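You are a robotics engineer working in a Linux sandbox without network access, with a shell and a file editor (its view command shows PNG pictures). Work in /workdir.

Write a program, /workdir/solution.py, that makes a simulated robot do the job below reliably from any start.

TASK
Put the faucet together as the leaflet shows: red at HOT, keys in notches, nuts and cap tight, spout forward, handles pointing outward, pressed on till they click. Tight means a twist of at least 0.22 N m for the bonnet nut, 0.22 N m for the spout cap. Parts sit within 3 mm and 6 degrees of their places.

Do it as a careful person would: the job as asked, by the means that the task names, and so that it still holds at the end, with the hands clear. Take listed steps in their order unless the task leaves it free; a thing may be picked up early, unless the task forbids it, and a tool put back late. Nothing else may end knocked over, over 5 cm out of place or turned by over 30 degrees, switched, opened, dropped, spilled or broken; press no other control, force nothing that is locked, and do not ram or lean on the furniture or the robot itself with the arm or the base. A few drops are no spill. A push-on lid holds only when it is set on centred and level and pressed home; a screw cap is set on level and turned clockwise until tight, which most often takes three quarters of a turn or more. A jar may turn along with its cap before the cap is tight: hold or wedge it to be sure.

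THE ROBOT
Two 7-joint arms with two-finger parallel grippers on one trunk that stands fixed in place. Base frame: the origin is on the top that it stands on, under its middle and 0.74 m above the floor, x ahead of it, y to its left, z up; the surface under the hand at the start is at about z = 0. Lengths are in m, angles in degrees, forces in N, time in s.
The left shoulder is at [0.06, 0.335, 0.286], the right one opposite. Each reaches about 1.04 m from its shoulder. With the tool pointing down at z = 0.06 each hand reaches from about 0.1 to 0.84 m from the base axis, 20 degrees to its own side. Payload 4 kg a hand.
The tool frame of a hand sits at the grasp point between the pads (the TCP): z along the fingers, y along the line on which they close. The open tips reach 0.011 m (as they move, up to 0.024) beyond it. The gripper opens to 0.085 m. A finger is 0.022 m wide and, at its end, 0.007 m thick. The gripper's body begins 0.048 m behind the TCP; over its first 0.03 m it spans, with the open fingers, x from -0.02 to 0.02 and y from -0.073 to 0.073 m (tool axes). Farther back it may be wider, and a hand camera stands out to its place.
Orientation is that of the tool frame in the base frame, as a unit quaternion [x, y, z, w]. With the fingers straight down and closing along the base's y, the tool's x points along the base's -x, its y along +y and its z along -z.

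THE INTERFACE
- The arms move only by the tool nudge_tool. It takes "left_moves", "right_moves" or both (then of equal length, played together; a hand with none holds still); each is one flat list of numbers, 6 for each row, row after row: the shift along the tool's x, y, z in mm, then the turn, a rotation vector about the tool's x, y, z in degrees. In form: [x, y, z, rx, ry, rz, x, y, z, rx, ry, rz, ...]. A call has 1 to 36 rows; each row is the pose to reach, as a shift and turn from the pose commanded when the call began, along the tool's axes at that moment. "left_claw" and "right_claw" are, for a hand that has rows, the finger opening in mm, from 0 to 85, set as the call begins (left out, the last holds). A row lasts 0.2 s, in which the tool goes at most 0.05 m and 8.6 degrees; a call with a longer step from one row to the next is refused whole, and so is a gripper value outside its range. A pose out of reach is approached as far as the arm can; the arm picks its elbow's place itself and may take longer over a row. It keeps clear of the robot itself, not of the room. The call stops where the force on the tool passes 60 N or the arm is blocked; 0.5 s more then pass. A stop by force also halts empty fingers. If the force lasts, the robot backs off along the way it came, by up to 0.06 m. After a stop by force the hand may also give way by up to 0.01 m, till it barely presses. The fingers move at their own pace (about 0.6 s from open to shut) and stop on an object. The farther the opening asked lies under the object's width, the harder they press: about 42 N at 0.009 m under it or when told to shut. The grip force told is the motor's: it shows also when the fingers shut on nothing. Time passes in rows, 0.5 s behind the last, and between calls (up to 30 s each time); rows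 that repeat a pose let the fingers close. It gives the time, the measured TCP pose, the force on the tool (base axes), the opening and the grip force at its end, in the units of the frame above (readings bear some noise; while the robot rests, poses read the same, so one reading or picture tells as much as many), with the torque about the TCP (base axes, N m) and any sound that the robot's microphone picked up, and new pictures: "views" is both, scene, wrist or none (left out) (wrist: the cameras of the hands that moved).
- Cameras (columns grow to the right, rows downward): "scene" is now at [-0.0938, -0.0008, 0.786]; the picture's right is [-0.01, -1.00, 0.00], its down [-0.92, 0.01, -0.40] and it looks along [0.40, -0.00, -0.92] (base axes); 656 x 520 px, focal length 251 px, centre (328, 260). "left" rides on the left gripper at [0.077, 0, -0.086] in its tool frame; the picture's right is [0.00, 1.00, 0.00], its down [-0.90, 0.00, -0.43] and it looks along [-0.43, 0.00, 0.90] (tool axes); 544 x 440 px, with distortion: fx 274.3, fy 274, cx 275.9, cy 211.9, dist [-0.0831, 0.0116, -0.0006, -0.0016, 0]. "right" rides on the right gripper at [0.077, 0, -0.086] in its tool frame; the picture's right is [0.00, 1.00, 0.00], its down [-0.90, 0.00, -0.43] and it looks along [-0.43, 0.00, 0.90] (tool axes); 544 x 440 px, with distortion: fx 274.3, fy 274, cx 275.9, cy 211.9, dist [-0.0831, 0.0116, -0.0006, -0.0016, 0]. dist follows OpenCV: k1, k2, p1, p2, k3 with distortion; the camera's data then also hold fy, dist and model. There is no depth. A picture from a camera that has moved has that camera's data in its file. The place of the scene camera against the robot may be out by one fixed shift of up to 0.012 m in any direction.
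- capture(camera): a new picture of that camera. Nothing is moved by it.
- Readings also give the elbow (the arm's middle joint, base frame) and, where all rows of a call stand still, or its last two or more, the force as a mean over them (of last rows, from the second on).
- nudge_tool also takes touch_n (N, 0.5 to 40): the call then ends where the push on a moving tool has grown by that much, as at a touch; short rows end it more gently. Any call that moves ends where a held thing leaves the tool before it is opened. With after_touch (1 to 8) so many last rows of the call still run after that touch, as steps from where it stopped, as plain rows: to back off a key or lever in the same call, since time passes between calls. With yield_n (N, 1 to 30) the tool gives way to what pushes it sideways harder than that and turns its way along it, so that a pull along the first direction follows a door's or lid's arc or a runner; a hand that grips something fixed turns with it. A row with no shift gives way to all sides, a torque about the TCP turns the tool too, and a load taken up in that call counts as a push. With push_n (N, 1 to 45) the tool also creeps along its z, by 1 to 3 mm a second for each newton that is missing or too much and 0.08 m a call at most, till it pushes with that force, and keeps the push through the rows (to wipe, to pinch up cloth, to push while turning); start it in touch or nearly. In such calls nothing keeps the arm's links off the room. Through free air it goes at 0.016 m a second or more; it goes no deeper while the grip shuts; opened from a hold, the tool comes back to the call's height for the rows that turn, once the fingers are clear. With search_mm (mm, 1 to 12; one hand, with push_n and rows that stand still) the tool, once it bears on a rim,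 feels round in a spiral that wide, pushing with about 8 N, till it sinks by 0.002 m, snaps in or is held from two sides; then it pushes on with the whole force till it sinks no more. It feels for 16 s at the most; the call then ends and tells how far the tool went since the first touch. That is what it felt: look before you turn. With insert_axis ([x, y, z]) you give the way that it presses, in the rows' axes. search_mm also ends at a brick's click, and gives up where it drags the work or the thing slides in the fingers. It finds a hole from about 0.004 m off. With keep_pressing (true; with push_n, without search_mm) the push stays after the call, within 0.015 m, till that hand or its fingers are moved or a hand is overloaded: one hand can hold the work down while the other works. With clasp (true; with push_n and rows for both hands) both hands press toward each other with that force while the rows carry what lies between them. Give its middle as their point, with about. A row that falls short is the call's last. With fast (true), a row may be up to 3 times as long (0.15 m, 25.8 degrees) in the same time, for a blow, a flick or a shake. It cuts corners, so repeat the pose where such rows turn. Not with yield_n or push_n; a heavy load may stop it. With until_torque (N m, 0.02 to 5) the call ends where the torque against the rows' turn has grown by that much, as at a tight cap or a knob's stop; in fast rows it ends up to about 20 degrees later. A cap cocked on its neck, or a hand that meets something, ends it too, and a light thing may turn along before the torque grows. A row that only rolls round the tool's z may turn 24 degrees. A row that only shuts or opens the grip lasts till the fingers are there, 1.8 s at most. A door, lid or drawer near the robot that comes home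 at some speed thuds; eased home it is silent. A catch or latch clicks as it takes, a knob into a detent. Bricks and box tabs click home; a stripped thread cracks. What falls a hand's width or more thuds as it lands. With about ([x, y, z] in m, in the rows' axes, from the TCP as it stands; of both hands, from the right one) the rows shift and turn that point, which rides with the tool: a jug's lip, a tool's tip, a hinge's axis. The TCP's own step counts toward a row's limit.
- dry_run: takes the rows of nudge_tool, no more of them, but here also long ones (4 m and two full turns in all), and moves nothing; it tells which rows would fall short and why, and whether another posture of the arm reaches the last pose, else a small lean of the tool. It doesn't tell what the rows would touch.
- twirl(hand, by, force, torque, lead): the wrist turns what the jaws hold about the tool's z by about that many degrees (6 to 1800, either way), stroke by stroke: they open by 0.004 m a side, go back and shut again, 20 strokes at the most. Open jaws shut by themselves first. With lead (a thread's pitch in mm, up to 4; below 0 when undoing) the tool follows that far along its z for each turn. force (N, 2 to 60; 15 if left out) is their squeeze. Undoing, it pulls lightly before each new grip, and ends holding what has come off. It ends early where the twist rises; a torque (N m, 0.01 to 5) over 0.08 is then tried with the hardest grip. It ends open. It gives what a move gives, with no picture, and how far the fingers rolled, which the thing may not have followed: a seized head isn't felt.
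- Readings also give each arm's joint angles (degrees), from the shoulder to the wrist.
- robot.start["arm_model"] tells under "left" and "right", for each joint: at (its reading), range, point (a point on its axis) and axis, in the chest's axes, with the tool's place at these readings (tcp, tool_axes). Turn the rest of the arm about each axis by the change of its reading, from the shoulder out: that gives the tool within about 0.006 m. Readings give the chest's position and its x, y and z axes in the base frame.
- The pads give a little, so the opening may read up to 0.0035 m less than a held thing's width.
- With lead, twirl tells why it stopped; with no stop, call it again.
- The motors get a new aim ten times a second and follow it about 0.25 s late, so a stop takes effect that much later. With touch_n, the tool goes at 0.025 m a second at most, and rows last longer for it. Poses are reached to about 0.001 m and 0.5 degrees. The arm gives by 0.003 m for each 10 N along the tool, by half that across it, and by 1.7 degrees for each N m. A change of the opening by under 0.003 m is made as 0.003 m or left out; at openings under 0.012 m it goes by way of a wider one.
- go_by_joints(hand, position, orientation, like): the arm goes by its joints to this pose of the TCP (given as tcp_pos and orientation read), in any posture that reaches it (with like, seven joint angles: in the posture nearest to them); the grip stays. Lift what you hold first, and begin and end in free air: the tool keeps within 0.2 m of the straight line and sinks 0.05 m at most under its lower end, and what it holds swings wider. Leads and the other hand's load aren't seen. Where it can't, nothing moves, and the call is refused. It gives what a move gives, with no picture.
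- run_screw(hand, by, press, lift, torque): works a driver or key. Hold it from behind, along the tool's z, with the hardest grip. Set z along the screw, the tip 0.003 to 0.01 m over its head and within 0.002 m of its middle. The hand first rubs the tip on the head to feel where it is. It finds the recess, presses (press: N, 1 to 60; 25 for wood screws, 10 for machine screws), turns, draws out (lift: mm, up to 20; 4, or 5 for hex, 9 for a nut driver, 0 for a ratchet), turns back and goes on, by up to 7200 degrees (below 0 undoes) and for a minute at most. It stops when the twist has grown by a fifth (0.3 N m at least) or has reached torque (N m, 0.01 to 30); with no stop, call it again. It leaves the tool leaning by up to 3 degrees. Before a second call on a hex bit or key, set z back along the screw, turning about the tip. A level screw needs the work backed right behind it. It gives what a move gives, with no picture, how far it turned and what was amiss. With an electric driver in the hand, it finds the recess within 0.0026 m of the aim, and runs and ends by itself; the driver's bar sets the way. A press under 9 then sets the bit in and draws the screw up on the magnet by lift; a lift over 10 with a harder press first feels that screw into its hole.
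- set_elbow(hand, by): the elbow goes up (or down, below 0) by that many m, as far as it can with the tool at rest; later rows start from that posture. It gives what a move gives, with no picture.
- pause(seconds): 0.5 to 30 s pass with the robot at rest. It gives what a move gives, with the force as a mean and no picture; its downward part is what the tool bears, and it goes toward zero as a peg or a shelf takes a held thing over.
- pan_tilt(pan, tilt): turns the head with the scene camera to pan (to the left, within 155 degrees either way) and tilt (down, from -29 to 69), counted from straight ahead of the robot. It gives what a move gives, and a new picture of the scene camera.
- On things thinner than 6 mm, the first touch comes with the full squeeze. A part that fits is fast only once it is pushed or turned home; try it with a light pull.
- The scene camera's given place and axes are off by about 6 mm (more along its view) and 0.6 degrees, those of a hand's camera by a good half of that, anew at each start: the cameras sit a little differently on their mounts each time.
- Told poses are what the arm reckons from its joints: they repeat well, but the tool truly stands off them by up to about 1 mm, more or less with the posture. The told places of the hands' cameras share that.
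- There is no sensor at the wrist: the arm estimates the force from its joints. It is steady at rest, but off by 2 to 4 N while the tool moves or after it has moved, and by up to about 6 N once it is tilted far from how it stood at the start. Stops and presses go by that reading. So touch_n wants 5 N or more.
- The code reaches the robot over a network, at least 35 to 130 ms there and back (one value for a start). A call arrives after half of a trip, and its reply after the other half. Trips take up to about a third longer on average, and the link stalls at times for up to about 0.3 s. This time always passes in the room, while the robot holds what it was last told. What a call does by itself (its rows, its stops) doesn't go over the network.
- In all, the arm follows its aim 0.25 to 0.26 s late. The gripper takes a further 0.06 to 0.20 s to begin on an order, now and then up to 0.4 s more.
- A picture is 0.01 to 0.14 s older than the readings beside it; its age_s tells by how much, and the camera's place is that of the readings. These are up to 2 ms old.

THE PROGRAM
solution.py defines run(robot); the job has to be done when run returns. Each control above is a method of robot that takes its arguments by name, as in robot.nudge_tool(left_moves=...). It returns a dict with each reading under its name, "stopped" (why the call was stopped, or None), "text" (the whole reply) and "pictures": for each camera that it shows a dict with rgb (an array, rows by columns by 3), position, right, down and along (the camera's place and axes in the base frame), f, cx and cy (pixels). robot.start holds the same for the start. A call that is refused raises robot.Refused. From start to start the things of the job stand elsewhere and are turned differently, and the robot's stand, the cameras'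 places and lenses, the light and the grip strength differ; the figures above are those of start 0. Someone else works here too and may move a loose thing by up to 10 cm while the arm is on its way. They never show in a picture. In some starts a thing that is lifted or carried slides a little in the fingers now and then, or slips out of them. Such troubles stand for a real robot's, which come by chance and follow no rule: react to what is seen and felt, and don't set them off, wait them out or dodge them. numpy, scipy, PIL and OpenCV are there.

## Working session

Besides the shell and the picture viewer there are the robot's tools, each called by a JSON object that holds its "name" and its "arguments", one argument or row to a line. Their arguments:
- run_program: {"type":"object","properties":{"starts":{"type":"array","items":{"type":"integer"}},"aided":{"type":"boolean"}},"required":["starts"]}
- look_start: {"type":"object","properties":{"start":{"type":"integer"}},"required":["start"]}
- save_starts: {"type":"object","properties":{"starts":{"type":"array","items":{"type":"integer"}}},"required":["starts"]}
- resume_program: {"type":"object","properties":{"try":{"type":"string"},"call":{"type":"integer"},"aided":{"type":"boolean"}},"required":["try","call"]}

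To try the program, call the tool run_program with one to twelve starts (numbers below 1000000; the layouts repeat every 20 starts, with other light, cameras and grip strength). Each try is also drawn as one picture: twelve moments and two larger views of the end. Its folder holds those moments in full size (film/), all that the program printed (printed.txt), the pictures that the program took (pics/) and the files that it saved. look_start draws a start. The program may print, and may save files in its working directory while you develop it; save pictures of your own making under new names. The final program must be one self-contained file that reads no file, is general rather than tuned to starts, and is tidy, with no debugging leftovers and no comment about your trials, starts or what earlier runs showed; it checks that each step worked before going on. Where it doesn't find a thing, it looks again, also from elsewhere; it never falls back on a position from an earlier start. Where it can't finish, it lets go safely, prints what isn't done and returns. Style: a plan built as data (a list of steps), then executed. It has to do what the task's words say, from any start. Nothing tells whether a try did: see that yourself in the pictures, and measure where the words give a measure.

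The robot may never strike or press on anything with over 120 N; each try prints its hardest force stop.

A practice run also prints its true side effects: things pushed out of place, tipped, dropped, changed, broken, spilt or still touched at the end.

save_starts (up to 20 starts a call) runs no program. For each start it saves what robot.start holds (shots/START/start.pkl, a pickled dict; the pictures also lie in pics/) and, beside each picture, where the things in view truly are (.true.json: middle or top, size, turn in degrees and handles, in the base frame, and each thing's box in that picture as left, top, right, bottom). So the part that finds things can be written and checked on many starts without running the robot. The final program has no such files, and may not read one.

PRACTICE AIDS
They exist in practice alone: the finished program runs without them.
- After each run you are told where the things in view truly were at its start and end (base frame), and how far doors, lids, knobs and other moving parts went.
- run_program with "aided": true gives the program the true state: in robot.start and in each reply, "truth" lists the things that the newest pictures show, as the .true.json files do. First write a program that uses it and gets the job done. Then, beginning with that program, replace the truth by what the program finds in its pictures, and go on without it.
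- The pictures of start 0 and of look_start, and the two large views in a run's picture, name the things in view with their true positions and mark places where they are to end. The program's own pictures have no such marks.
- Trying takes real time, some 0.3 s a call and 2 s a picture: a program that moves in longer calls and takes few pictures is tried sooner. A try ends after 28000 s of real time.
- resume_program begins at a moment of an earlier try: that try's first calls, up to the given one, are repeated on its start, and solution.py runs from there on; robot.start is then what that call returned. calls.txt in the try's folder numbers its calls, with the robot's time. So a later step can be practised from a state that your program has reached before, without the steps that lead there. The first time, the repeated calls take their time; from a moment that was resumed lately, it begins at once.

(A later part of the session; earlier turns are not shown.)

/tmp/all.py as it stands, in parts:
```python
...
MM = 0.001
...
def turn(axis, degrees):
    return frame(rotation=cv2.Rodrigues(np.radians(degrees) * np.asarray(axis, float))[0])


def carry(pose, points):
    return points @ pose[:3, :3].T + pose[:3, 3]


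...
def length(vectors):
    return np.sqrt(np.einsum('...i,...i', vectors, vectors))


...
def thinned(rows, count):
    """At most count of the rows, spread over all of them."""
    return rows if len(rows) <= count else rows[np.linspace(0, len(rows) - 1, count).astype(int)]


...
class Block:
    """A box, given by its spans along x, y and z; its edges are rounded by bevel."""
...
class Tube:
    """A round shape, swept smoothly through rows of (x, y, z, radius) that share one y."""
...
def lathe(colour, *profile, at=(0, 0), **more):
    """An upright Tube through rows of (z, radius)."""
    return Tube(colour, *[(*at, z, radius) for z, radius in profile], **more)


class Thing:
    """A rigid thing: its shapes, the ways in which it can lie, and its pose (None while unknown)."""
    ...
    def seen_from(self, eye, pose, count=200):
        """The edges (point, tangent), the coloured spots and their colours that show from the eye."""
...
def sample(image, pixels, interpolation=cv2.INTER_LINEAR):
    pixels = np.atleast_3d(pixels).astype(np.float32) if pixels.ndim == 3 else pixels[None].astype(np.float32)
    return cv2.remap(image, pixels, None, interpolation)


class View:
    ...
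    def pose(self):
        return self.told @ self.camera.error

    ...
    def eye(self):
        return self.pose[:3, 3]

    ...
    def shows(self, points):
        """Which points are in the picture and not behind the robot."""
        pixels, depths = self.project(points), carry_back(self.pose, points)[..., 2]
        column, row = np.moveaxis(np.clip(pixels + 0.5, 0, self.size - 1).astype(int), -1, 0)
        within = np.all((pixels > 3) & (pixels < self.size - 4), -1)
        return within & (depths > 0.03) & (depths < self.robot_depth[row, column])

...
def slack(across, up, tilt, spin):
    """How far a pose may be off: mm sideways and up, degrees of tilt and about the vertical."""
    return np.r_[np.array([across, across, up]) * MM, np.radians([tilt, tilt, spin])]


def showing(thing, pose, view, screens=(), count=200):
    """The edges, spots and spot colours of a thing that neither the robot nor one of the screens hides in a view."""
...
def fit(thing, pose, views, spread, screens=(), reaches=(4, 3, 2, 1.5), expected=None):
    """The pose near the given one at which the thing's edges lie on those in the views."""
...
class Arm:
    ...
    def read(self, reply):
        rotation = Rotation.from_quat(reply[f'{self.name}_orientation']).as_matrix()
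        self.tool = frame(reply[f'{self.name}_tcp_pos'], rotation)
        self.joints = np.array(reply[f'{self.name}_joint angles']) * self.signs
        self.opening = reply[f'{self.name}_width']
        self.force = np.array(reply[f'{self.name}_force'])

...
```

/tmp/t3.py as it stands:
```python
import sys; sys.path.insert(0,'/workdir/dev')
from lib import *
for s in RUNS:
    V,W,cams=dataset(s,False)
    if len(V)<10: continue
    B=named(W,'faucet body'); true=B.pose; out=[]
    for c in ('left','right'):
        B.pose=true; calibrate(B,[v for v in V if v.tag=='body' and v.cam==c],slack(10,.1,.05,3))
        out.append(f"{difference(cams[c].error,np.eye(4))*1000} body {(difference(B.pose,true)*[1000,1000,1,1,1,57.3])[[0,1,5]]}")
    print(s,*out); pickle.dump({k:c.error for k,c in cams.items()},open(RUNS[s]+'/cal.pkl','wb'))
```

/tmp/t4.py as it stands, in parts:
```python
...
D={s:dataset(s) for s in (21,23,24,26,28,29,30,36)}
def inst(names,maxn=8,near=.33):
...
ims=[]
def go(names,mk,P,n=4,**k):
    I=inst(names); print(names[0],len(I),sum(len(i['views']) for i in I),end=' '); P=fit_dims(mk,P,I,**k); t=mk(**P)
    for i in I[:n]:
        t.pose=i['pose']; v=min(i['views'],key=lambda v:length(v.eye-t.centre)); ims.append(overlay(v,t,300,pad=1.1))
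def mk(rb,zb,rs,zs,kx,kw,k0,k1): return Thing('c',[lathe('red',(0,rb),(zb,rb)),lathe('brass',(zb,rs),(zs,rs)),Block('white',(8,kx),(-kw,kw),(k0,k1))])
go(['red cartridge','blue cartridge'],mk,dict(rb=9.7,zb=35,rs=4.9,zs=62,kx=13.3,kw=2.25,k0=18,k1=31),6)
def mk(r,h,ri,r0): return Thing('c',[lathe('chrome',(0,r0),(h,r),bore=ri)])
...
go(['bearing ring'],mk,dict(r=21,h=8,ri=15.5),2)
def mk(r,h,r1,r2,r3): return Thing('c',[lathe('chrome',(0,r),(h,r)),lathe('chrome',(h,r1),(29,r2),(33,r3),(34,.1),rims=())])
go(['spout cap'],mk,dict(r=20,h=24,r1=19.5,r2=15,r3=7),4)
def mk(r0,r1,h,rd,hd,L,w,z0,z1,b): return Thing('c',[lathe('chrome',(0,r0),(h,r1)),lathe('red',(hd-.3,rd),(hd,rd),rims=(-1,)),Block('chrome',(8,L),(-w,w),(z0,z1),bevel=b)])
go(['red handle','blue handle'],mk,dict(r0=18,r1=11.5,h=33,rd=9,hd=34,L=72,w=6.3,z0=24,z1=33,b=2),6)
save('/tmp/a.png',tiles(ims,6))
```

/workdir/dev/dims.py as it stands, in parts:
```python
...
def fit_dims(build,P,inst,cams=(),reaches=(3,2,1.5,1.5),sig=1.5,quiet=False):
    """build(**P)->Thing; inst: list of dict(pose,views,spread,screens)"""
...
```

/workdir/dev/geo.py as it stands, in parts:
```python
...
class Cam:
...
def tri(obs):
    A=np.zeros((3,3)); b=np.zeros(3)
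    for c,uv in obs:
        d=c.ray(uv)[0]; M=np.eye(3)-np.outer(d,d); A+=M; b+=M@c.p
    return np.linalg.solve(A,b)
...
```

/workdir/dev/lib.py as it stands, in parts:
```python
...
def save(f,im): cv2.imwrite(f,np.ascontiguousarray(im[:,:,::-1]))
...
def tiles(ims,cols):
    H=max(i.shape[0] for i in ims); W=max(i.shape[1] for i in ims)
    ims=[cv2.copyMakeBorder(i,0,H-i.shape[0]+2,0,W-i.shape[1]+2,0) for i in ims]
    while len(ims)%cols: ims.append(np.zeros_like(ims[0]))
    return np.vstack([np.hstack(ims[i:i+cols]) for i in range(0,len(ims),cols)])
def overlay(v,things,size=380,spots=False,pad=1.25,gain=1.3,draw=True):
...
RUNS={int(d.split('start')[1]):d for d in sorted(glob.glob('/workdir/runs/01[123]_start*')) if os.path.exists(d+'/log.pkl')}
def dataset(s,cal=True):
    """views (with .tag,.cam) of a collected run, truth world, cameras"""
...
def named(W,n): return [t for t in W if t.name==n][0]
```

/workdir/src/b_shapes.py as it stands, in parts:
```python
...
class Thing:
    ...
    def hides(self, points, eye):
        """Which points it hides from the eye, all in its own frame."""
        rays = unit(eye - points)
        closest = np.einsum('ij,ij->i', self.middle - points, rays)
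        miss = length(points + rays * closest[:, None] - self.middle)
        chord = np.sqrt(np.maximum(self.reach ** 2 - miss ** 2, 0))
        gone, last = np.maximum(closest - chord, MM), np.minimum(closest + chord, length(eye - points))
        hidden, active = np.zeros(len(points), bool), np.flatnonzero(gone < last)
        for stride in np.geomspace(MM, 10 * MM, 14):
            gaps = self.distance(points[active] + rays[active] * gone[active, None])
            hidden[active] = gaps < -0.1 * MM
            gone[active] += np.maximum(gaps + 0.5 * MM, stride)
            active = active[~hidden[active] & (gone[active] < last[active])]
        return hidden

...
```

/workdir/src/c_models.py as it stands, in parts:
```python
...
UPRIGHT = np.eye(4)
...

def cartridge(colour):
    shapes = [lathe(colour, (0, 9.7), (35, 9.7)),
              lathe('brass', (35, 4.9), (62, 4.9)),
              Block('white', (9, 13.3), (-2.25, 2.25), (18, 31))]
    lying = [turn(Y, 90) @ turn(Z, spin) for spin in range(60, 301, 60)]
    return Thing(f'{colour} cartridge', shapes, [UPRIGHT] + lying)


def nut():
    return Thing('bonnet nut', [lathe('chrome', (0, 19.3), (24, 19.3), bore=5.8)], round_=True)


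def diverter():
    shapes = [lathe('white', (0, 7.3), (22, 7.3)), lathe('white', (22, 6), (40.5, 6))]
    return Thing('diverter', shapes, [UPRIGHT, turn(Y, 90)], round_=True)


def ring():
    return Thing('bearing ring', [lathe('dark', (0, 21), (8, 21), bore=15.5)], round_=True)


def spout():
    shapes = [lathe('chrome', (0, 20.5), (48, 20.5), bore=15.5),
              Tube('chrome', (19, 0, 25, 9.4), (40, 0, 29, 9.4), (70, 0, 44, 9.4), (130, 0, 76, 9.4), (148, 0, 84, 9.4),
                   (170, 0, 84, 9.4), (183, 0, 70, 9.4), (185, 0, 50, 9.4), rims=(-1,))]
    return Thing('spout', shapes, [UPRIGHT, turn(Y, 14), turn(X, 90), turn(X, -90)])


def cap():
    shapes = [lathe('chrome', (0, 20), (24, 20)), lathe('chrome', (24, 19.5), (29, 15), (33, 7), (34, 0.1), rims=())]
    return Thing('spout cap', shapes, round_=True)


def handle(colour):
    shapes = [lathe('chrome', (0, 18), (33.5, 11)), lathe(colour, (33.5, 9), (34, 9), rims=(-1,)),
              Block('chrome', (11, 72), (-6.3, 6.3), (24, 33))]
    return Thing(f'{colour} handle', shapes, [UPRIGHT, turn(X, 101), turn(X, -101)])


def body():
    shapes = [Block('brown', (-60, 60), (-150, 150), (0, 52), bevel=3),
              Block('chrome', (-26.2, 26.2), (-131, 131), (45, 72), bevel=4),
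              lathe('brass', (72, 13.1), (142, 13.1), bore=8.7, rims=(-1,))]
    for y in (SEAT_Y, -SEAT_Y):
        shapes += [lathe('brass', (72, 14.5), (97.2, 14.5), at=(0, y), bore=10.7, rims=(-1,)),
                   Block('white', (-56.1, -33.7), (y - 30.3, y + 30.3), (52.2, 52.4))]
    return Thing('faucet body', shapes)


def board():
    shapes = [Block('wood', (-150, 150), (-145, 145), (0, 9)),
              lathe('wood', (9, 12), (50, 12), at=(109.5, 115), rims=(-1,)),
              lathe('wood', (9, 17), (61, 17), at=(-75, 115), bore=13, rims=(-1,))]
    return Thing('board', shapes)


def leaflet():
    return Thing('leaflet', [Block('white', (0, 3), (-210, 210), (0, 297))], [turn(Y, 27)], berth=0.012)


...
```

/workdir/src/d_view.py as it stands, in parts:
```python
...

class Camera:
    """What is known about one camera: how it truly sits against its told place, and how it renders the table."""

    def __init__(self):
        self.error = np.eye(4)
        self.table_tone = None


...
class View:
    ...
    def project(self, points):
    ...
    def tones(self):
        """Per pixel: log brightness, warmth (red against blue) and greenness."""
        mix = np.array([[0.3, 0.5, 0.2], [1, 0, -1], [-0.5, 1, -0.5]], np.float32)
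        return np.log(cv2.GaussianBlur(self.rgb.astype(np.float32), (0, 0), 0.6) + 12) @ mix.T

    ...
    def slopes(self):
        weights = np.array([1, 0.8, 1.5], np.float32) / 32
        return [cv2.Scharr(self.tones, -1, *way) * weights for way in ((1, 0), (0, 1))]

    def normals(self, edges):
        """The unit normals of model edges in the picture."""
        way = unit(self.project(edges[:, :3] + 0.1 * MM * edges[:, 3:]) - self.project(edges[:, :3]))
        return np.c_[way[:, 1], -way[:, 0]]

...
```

View /tmp/a.png

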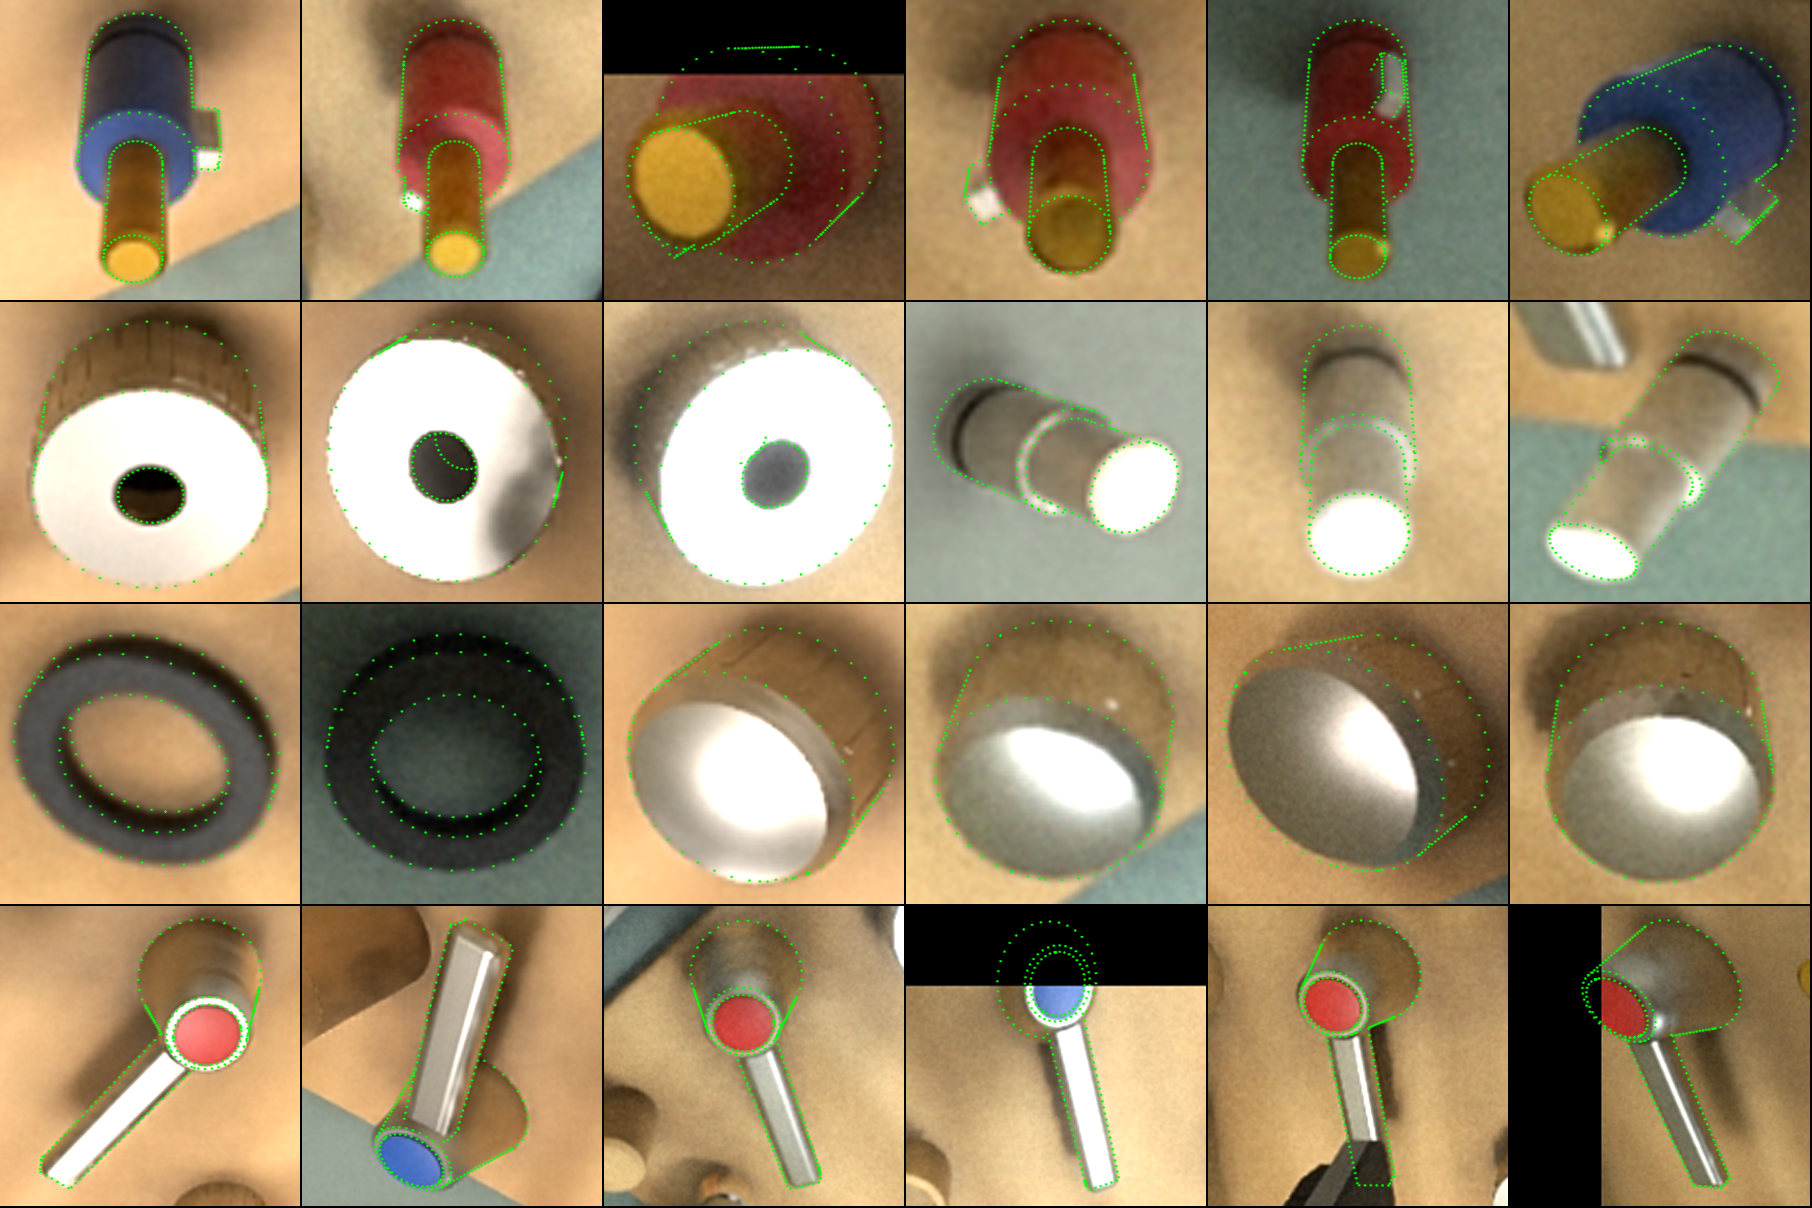

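```bash
cd /workdir; python3 - <<'E'
s=open('src/d_view.py').read()
a=s.index("        weights = np.array([1, 0.8, 1.5]"); b=s.index("    def normals")
s=s[:a]+'''        """The picture's gradients to the right and downward, as shares of the brightness round about."""
        light = cv2.GaussianBlur(self.rgb.astype(np.float32) ** POWER, (0, 0), 0.6)
        level = cv2.GaussianBlur(light.mean(2), (0, 0), 6)[..., None] + 15 ** POWER
        mixed = light @ (TONE_MIX.T * np.float32([1, 0.8, 1.5]))
        return [cv2.Scharr(mixed, -1, *way) / (32 * POWER * level) for way in ((1, 0), (0, 1))]

'''+s[b:]
s=s.replace("        mix = np.array([[0.3, 0.5, 0.2], [1, 0, -1], [-0.5, 1, -0.5]], np.float32)\n","").replace("@ mix.T","@ TONE_MIX.T")
s=s.replace("class Camera:","TONE_MIX = np.float32([[0.3, 0.5, 0.2], [1, 0, -1], [-0.5, 1, -0.5]])\nPOWER = float(__import__('os').environ.get('PW',1))\n\n\nclass Camera:")
open('src/d_view.py','w').write(s)
s=open('/tmp/t4.py').read()
s=s.replace("def mk(r,h,r1,r2,r3): return Thing('c',[lathe('chrome',(0,r),(h,r)),lathe('chrome',(h,r1),(29,r2),(33,r3),(34,.1),rims=())])","def mk(r,h,r1,h1,r3): return Thing('c',[lathe('chrome',(0,r),(h,r)),lathe('chrome',(h,r),(h1,r1),rims=(-1,)),lathe('chrome',(h1,r1),(33,r3),(34,.1),rims=())])").replace("dict(r=20,h=24,r1=19.5,r2=15,r3=7)","dict(r=20,h=24.5,r1=17.3,h1=29,r3=8)")
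s=s.replace("def mk(r0,r1,h,rd,hd,L,w,z0,z1,b): return Thing('c',[lathe('chrome',(0,r0),(h,r1)),","def mk(r0,rm,r1,h,rd,hd,L,w,z0,z1,b): return Thing('c',[lathe('chrome',(0,r0),(28,rm),(h,r1)),").replace("dict(r0=18,r1=11.5,h=33,rd=9,hd=34,L=72,w=6.3,z0=24,z1=33,b=2)","dict(r0=18,rm=13,r1=10.7,h=33,rd=9,hd=34,L=72,w=6.3,z0=23,z1=31,b=2.5)")
open('/tmp/t4.py','w').write(s)
E
for p in 1 1.6; do echo PW $p; PW=$p python3 /tmp/t3.py | awk '{print}' | sed -E 's/\[[^]]*\] body//g' | tr '\n' ' '; echo; PW=$p python3 /tmp/t4.py | sed -E 's/\([0-9.]+\)//g'; done
```

```text
PW 1
0  [-1.36  1.46 -0.12]  [-0.05  0.69  0.73] 13  [ 0.72  0.74 -0.33]  [-0.34  1.01 -0.08] 21  [-0.72  1.59 -0.01]  [-0.33  0.61  0.03] 23  [-0.13  0.36 -0.33]  [-0.52  0.72 -0.13] 24  [0.83 2.07 0.2 ]  [0.04 0.48 0.06] 26  [ 0.44  0.93 -0.22]  [-0.22  0.41 -0.28] 27  [-1.34 -0.91 -0.01]  [-0.3   0.09 -0.09] 28  [ 0.92 -0.15  0.06]  [-0.11 -1.08  0.12] 29  [-0.41  0.38 -0.09]  [-0.41  0.33  0.01] 30  [ 0.16  1.01 -0.21]  [-0.04  0.53  0.06] 32  [-1.36  0.27  0.  ]  [-0.13  0.16  0.15] 36  [-0.28 -0.7   0.02]  [ 0.23  0.23 -0.22] 38  [-0.87  1.27  0.17]  [-0.08  0.16  0.11] 
red cartridge 8 40 res 0.4 rb=9.6 zb=35.0 rs=4.6 zs=59.9 kx=13.5 kw=1.9 k0=18.8 k1=32.3
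bonnet nut 8 40 res 0.29 r=19.5 h=23.9 ri=5.8 r0=19.9
diverter 8 33 res 0.32 r0=7.3 z0=24.1 r1=5.9 z1=39.7
bearing ring 8 29 res 0.28 r=21.9 h=7.0 ri=14.5
spout cap 8 40 res 0.27 r=20.0 h=24.9 r1=17.1 h1=30.3 r3=8.0
red handle 8 40 res 0.27 r0=18.6 rm=11.2 r1=8.9 h=34.2 rd=8.9 hd=34.3 L=71.7 w=6.5 z0=22.8 z1=31.3 b=3.3
PW 1.6
0  [-1.33  1.43 -0.17]  [-0.05  0.73  0.77] 13  [ 0.72  0.77 -0.29]  [-0.35  1.03 -0.06] 21  [-0.74  1.57 -0.02]  [-0.32  0.67  0.11] 23  [-0.17  0.37 -0.3 ]  [-0.53  0.76 -0.1 ] 24  [0.84 2.08 0.21]  [0.04 0.52 0.08] 26  [ 0.37  0.9  -0.08]  [-0.28  0.28 -0.38] 27  [-1.34 -0.92  0.  ]  [-0.28  0.1  -0.05] 28  [ 0.91 -0.16  0.08]  [-0.12 -1.05  0.14] 29  [-0.37  0.33 -0.14]  [-0.41  0.35  0.01] 30  [ 0.2   0.95 -0.2 ]  [-0.06  0.57  0.08] 32  [-1.36  0.27  0.02]  [-0.11  0.19  0.19] 36  [-0.24 -0.66  0.1 ]  [ 0.21  0.25 -0.22] 38  [-0.88  1.25  0.15]  [-0.08  0.17  0.13] 
red cartridge 8 40 res 0.35 rb=9.7 zb=35.3 rs=4.8 zs=60.2 kx=13.6 kw=1.8 k0=19.2 k1=32.6
bonnet nut 8 40 res 0.28 r=19.4 h=24.0 ri=5.9 r0=19.9
diverter 8 33 res 0.33 r0=7.3 z0=24.2 r1=5.9 z1=39.9
bearing ring 8 29 res 0.32 r=21.9 h=7.5 ri=14.6
spout cap 8 40 res 0.27 r=20.0 h=25.1 r1=17.0 h1=30.5 r3=8.0
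red handle 8 40 res 0.22 r0=18.6 rm=11.2 r1=8.8 h=34.6 rd=8.8 hd=34.7 L=71.8 w=6.6 z0=22.6 z1=31.3 b=3.5
```

```bash
cd /workdir; sed -i "s/^POWER = .*/POWER = 1.6/" src/d_view.py; python3 - <<'E'
s=open('/tmp/t4.py').read()
s=s[:s.index('def mk(rb')]+'''
def mk(r0,r1,h,rd,hd,L,w,z0,z1,b): return Thing('c',[lathe('chrome',(0,r0),(h,r1)),lathe('red',(hd-.1,rd),(hd,rd),rims=(-1,)),Block('chrome',(8,L),(-w,w),(z0,z1),bevel=b)])
go(['red handle','blue handle'],mk,dict(r0=18.6,r1=11.2,h=32,rd=8.8,hd=34.5,L=71.7,w=6.5,z0=22.7,z1=31.3,b=3),0)
def mk(r,h,ri,rt,z0,z1,z2,z3,z4,x5,z5,x6,z6,x7,z7):
    return Thing('s',[lathe('chrome',(0,r),(h,r),bore=ri),Tube('chrome',(19,0,z0,rt),(40,0,z1,rt),(70,0,z2,rt),(120,0,z3,rt),(148,0,z4,rt),(x5,0,z5,rt),(x6,0,z6,rt),(x7,0,z7,rt),rims=(-1,))])
I=inst(['spout'],near=.45); P=dict(r=20.5,h=48,ri=14,rt=9.4,z0=25,z1=29,z2=44,z3=71,z4=84,x5=170,z5=84,x6=183,z6=70,x7=185,z7=50)
P=fit_dims(mk,P,I,reaches=(6,5,4,3,3,2,2,1.5),sig=4); t=mk(**P); print([ (i['pose'][:3,3]*1000).round(1) for i in I][:2], [len(i['views']) for i in I])
for i in I[:3]:
    t.pose=i['pose']
    for v in sorted(i['views'],key=lambda v:-np.ptp(v.project(carry(t.pose,t.skin[::20,:3])),axis=0).prod())[:2]: ims.append(overlay(v,t,600,pad=1.05))
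def mk(x,y,px,py,pr,ph,cx,cy,cr,ch,ci): return Thing('b',[Block('wood',(-x,x),(-y,y),(0,9)),lathe('wood',(9,pr),(ph,pr),at=(px,py),rims=(-1,)),lathe('wood',(9,cr),(ch,cr),at=(cx,cy),bore=ci,rims=(-1,))])
I=[]
for s in (21,23,36):
    V,W,c=D[s]; b=named(W,'board'); I.append(dict(pose=b.pose,views=[v for v in V if v.cam=='left'],spread=slack(2,.1,.1,1),screens=[x for x in W if x is not b]))
P=fit_dims(mk,dict(x=145,y=150,px=109.5,py=115,pr=12,ph=50,cx=-75,cy=115,cr=17,ch=61,ci=13),I,reaches=(8,6,5,4,3,2,2,1.5),sig=5)
save('/tmp/a.png',tiles(ims,3))
'''
open('/tmp/t5.py','w').write(s)
E
python3 /tmp/t5.py | sed -E 's/\([0-9.]+\)//g'
```

```text
red handle 8 40 res 0.24 r0=18.7 r1=10.4 h=33.4 rd=8.8 hd=34.6 L=71.8 w=6.6 z0=22.5 z1=31.3 b=3.6
res 0.32 r=20.8 h=49.2 ri=14.0 rt=9.5 z0=24.4 z1=31.3 z2=44.4 z3=70.8 z4=84.6 x5=169.2 z5=87.3 x6=181.9 z6=79.3 x7=188.6 z7=46.8
[array([394.2, 266.9,   9.8]), array([557. , 146.8,   9.9])] [5, 5, 5, 5, 5, 5, 3, 2]
res 0.35 x=144.2 y=149.3 px=109.7 py=115.3 pr=12.8 ph=40.9 cx=-76.3 cy=115.2 cr=15.9 ch=60.4 ci=12.2
```

View /tmp/a.png

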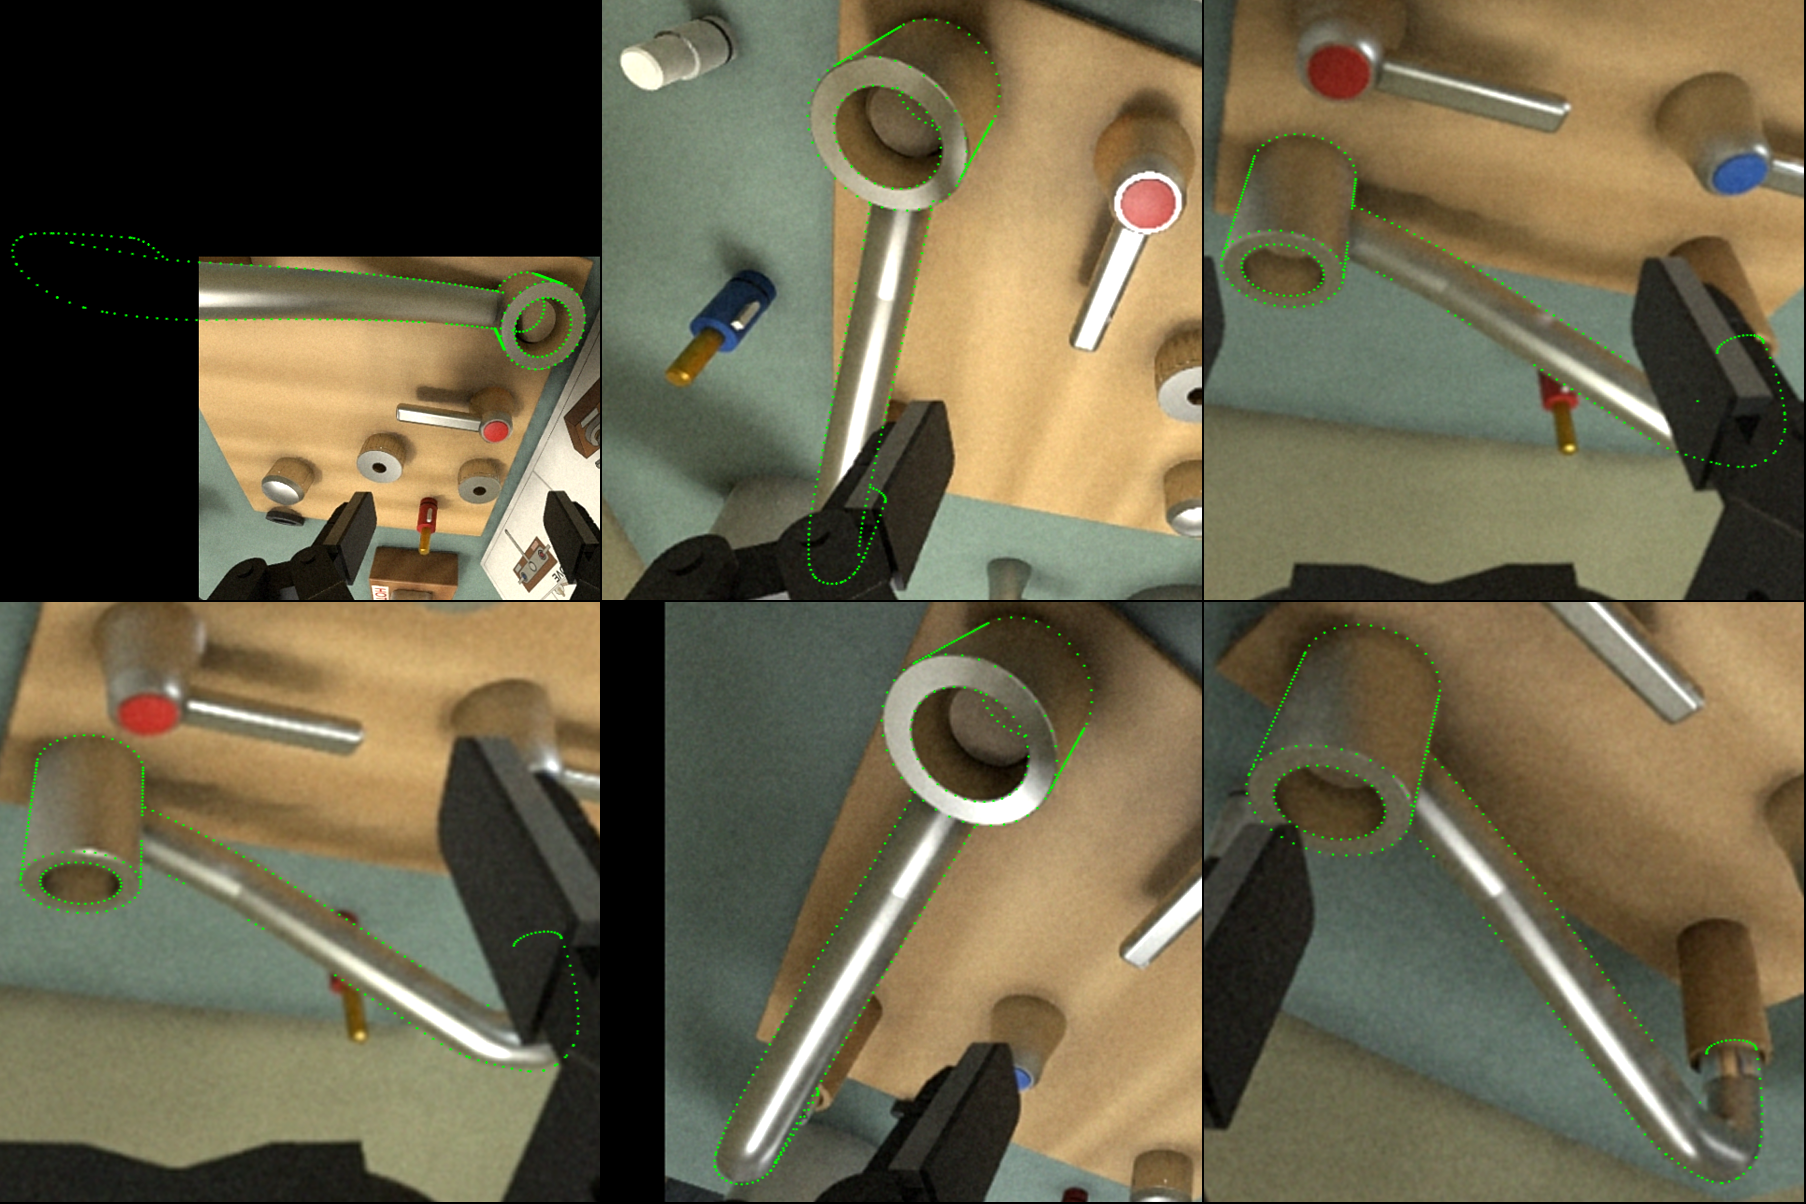

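```bash
cd /workdir; python3 - <<'E'
s=open('src/c_models.py').read()
a=s.index('def cartridge'); b=s.index('def body')
s=s[:a]+'''def cartridge(colour):
    shapes = [lathe(colour, (0, 9.7), (35.3, 9.7)), lathe('brass', (35.3, 4.8), (60.3, 4.8)),
              Block('white', (9, 13.6), (-1.9, 1.9), (19, 32.5))]
    lying = [turn(Y, 90) @ turn(Z, spin) for spin in range(60, 301, 60)]
    return Thing(f'{colour} cartridge', shapes, [UPRIGHT] + lying)


def nut():
    shapes = [lathe('chrome', (0, 19.7), (20, 19.6), rims=(0,)),
              lathe('chrome', (20, 19.6), (24, 19.4), bore=5.9, rims=(-1,))]
    return Thing('bonnet nut', shapes, round_=True)


def diverter():
    shapes = [lathe('white', (0, 7.3), (24.2, 7.3)), lathe('white', (24.2, 5.9), (40, 5.9))]
    return Thing('diverter', shapes, [UPRIGHT, turn(Y, 90)], round_=True)


def ring():
    return Thing('bearing ring', [lathe('dark', (0, 21.9), (7.7, 21.9), bore=14.6)], round_=True)


def spout():
    path = [(19, 24.4), (40, 31.3), (70, 44.4), (120, 70.8), (148, 84.6), (169, 87.3), (182, 79.3), (188.5, 47)]
    shapes = [lathe('chrome', (0, 20.7), (49.5, 20.7), bore=14),
              Tube('chrome', *[(x, 0, z, 9.5) for x, z in path], rims=(-1,))]
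    return Thing('spout', shapes, [UPRIGHT, turn(Y, 14), turn(X, 90), turn(X, -90)])


def cap():
    shapes = [lathe('chrome', (0, 20), (25, 20)), lathe('chrome', (25, 20), (30.4, 17), rims=(-1,)),
              lathe('chrome', (30.4, 17), (33.2, 8), (34, 0.1), rims=())]
    return Thing('spout cap', shapes, round_=True)


def handle(colour):
    shapes = [lathe('chrome', (0, 18.6), (33.4, 10.5)), lathe(colour, (33.4, 8.8), (34.5, 8.8), rims=(-1,)),
              Block('chrome', (8, 71.8), (-6.5, 6.5), (22.6, 31.3), bevel=3.3)]
    return Thing(f'{colour} handle', shapes, [UPRIGHT, turn(X, 101), turn(X, -101)])


'''+s[b:]
a=s.index('def board'); b=s.index('def leaflet')
s=s[:a]+'''def board():
    shapes = [Block('wood', (-144.5, 144.5), (-149.5, 149.5), (0, 9)),
              lathe('wood', (9, 12.8), (41, 12.8), at=(109.7, 115.2), rims=(-1,)),
              lathe('wood', (9, 16), (60.5, 16), at=(-76, 115.2), bore=12.2, rims=(-1,))]
    return Thing('board', shapes)


'''+s[b:]
open('src/c_models.py','w').write(s)
s=open('src/b_shapes.py').read().replace("gaps < -0.1 * MM","gaps < -0.3 * MM"); open('src/b_shapes.py','w').write(s)
E
cat > /tmp/t6.py <<'E'
import sys; sys.path.insert(0,'/workdir/dev')
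from lib import *
from collections import defaultdict
S=defaultdict(list); TT=[]
for s in RUNS:
    V,W,c=dataset(s)
    if len(V)<10: continue
    B=named(W,'faucet body')
    g=carry(B.pose,np.array([[x,y,0] for x in np.arange(-.48,.08,.008) for y in np.arange(-.4,.68,.008) if not(x>-.25 and .15<y<.55) and not(x>-.1 and abs(y)<.18)]))
    g=g[(length(g)>.12)&(length(g-[.06,.335,0])>.1)&(length(g-[.06,-.335,0])>.1)]
    for t in W:
        if t.true['tilt']<2 and t.name not in('leaflet','board','faucet body'):
            u=[v for v in V if v.cam!='scene' and length(v.eye-t.centre)<.3 and v.shows(t.centre)]
            if u: t.pose=fit(t,t.pose,u[:3],slack(2,.5,.1,2))
    for v in V[1::2]:
        ok=v.shows(g)
        if ok.sum()<60: continue
        px=sample(v.tones,v.project(g[ok]))[0]; m=np.median(px,0); TT.append((s,v.cam,*m)); k='S' if v.cam=='scene' else 'W'
        S[k,'table'].append(thinned(px-m,60))
        for t in W:
            if t.true['tilt']>2 or (v.cam=='scene' and t.name not in('leaflet','board','faucet body')): continue
            e,sp,col=showing(t,t.pose,v,[x for x in W if x is not t and x.true['tilt']<2 and x.name!='board'],100)
            if len(sp)<5 or len(e)<3: continue
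            uv=v.project(sp); far=length(uv[:,None]-v.project(e[:,:3])).min(1)>1.5
            px=sample(v.tones,uv)[0]-m
            for cl in set(col): S[k,t.name.split()[-1]+':'+cl].append(px[(col==cl)&far])
for k in sorted(S):
    a=np.vstack(S[k])
    if len(a)>30: print(f'{k[0]} {k[1]:18s}',len(a),*[np.percentile(a[:,i],[8,50,92]) for i in range(3)])
for s in (0,21): print([np.round(t[2:],2).tolist() for t in TT if t[0]==s and t[1]=='left'])
E
python3 /tmp/t6.py; cat > /tmp/t7.py <<'E'
import sys; sys.path.insert(0,'/workdir/dev')
from lib import *
ims=[]
for s in (0,30,24,27,21,38):
    V,W,c=dataset(s)
    for v in V:
        P=np.array([[0,0,0],[0,0,.1],[0.03,0,.15]])
        if v.cam!='scene' and v.shows(P).all(): ims.append((length(v.eye-P[1]),v))
ims.sort(key=lambda t:t[0]); print(len(ims),[(v.file[-32:],v.eye.round(2)) for d,v in ims[:8]])
save('/tmp/a.png',tiles([(255*(v.rgb[:330]/255)**.55).astype(np.uint8) for d,v in ims[:9]],3))
E
python3 /tmp/t7.py
```

```text
S board:wood         838 [-0.4   0.04  0.2 ] [0.43 0.58 0.69] [-0.03 -0.02  0.  ]
S body:brass         185 [-0.72 -0.4  -0.11] [0.23 0.8  1.21] [-0.05  0.09  0.22]
S body:brown         166 [-0.64 -0.28 -0.11] [0.08 0.63 0.74] [-0.08 -0.04 -0.01]
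S body:chrome        87 [-0.33 -0.13  0.12] [0.18 0.26 0.62] [-0.08 -0.04 -0.02]
S body:white         220 [-0.22  0.31  0.51] [0.   0.24 0.55] [-0.14 -0.09 -0.06]
S leaflet:white      1286 [-0.2   0.39  0.51] [0.09 0.12 0.26] [-0.08 -0.07 -0.06]
S table              780 [-0.23 -0.    0.18] [-0.02  0.    0.07] [-0.08  0.    0.01]
W board:wood         6584 [-0.6   0.05  0.43] [0.44 0.58 0.75] [-0.04 -0.02  0.01]
W body:brass         2226 [-1.03 -0.54  0.04] [0.42 1.13 1.41] [0.01 0.21 0.33]
W body:brown         800 [-0.98 -0.29 -0.01] [0.39 0.62 0.77] [-0.1  -0.06 -0.01]
W body:chrome        436 [-0.27  0.05  0.67] [0.03 0.18 0.36] [-0.1  -0.06 -0.01]
W body:white         2415 [-0.12  0.38  0.59] [-0.08  0.17  0.61] [-0.26 -0.09 -0.06]
W cap:chrome         8197 [-0.21  0.2   0.81] [0.01 0.12 0.26] [-0.09 -0.06 -0.02]
W cartridge:blue     1718 [-1.23 -0.85 -0.35] [-0.79 -0.49 -0.06] [-0.19 -0.15 -0.07]
W cartridge:brass    4772 [-0.87 -0.34  0.55] [0.4  1.16 1.58] [0.01 0.23 0.33]
W cartridge:red      2096 [-1.29 -0.94 -0.22] [0.55 1.   1.33] [-0.48 -0.38 -0.22]
W cartridge:white    308 [-0.67 -0.19  0.45] [0.02 0.19 0.49] [-0.12 -0.07 -0.02]
W diverter:white     5103 [-0.49  0.35  0.68] [0.06 0.13 0.38] [-0.08 -0.06 -0.01]
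W handle:blue        3195 [-0.59 -0.27  0.09] [-1.   -0.83 -0.47] [-0.18 -0.15 -0.12]
W handle:chrome      5273 [-0.36  0.1   0.78] [0.03 0.18 0.38] [-0.09 -0.05 -0.01]
W handle:red         2721 [-0.76 -0.39  0.11] [0.68 1.14 1.31] [-0.56 -0.5  -0.36]
W leaflet:white      1880 [-0.62  0.35  0.68] [0.05 0.12 0.28] [-0.08 -0.07 -0.04]
W nut:chrome         14160 [-0.31  0.08  0.92] [-0.02  0.18  0.29] [-0.09 -0.05 -0.01]
W ring:dark          4111 [-0.9  -0.51 -0.33] [-0.    0.03  0.13] [-0.09 -0.08 -0.03]
W spout:chrome       3153 [-0.36 -0.01  0.84] [0.02 0.22 0.31] [-0.08 -0.04 -0.  ]
W table              10680 [-0.46 -0.    0.16] [-0.02  0.    0.19] [-0.03  0.    0.01]
[[4.760000228881836, -0.0, 0.10000000149011612], [4.800000190734863, -0.009999999776482582, 0.09000000357627869], [4.78000020980835, -0.019999999552965164, 0.10000000149011612], [4.690000057220459, -0.009999999776482582, 0.10000000149011612], [4.389999866485596, 0.05999999865889549, 0.10999999940395355], [4.460000038146973, 0.07000000029802322, 0.10000000149011612]]
[[4.900000095367432, 0.05000000074505806, 0.07999999821186066], [5.079999923706055, 0.05000000074505806, 0.07000000029802322], [4.940000057220459, 0.03999999910593033, 0.07000000029802322], [4.800000190734863, 0.05000000074505806, 0.07000000029802322], [4.929999828338623, 0.07999999821186066, 0.05999999865889549], [4.739999771118164, 0.07000000029802322, 0.07999999821186066], [4.929999828338623, 0.05000000074505806, 0.05000000074505806]]
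6 [('ns/012_start24/pics/049_left.png', array([0.13, 0.04, 0.33])), ('uns/011_start0/pics/059_left.png', array([ 0.27, -0.08,  0.28])), ('ns/012_start38/pics/049_left.png', array([0.33, 0.03, 0.27])), ('ns/012_start21/pics/060_left.png', array([0.33, 0.03, 0.28])), ('s/012_start27/pics/015_right.png', array([ 0.53, -0.11,  0.28])), ('ns/012_start30/pics/077_left.png', array([0.49, 0.31, 0.28]))]
```

View /tmp/a.png

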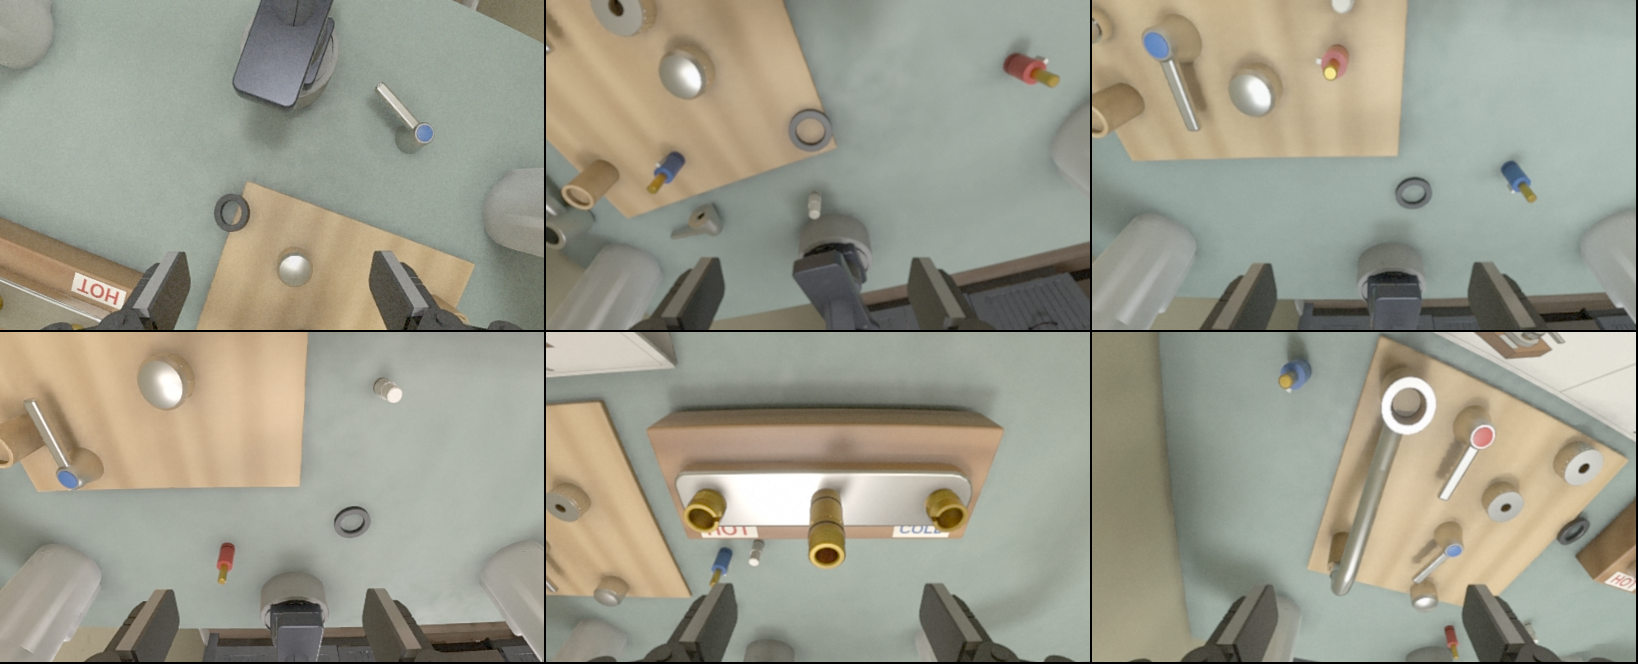

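```bash
cd /workdir; cat > /tmp/t7.py <<'E'
import sys; sys.path.insert(0,'/workdir/dev')
from dims import *
import geo
def ray(v,uv):
    d=dict(position=v.eye,right=v.pose[:3,0],down=v.pose[:3,1],along=v.pose[:3,2],f=v.focal[0],fy=v.focal[1],cx=v.middle[0],cy=v.middle[1],dist=v.lens,rgb=0); return geo.Cam(d),uv
D={s:dataset(s) for s in (0,24,38,21,30,13)}
g=lambda s,n:[v for v in D[s][0] if n in v.file][0]
a,b,c=g(24,'049_left'),g(0,'059_left'),g(38,'049_left')
print(geo.tri([ray(a,(234,90)),ray(b,(298,251)),ray(c,(330,286))]),geo.tri([ray(a,(296,109)),ray(b,(247,268)),ray(c,(279,286))]))
def mk(r,h,x0,x1,w,z0,z1,px0,px1,pw): return Thing('p',[lathe('grey',(0,r),(h,r)),Block('dark',(x0,x1),(-w,w),(z0,z1),bevel=2),Block('dark',(px0,px1),(-pw,pw),(z1,700))])
P=dict(r=48,h=45,x0=-50,x1=62,w=24,z0=125,z1=140,px0=-45,px1=-15,pw=15)
t=mk(**P); t.pose=np.eye(4)
vs=[a,b,c,g(0,'022_right'),g(0,'029_right'),g(0,'056_left'),D[0][0][0],D[13][0][1]]
u=Thing('x',[Block('a',(-100,100),(-100,100),(0,200))]); u.pose=np.eye(4)
for v in vs: v.rgb=(255*(v.rgb/255)**.55).astype(np.uint8)
ims=[]
for v in vs:
    c_=v.project(np.array([0.01,0,.08])); s=450/(0.3*v.focal[0]/length(v.eye-[0,0,.08])); M=np.array([[s,0,225-s*c_[0]],[0,s,225-s*c_[1]]]); im=cv2.warpAffine(v.rgb,M,(450,450),flags=cv2.INTER_CUBIC)
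    for p in (v.project(t.seen_from(v.eye,t.pose,500)[0][:,:3])-c_)*s+225: cv2.circle(im,tuple(np.clip(p,-999,999).round().astype(int)),1,(255,0,0),-1)
    ims.append(im)
save('/tmp/a.png',tiles(ims,4))
E
python3 /tmp/t7.py
```

```text
[ 0.07 -0.03  0.09] [0.07 0.03 0.09]
```

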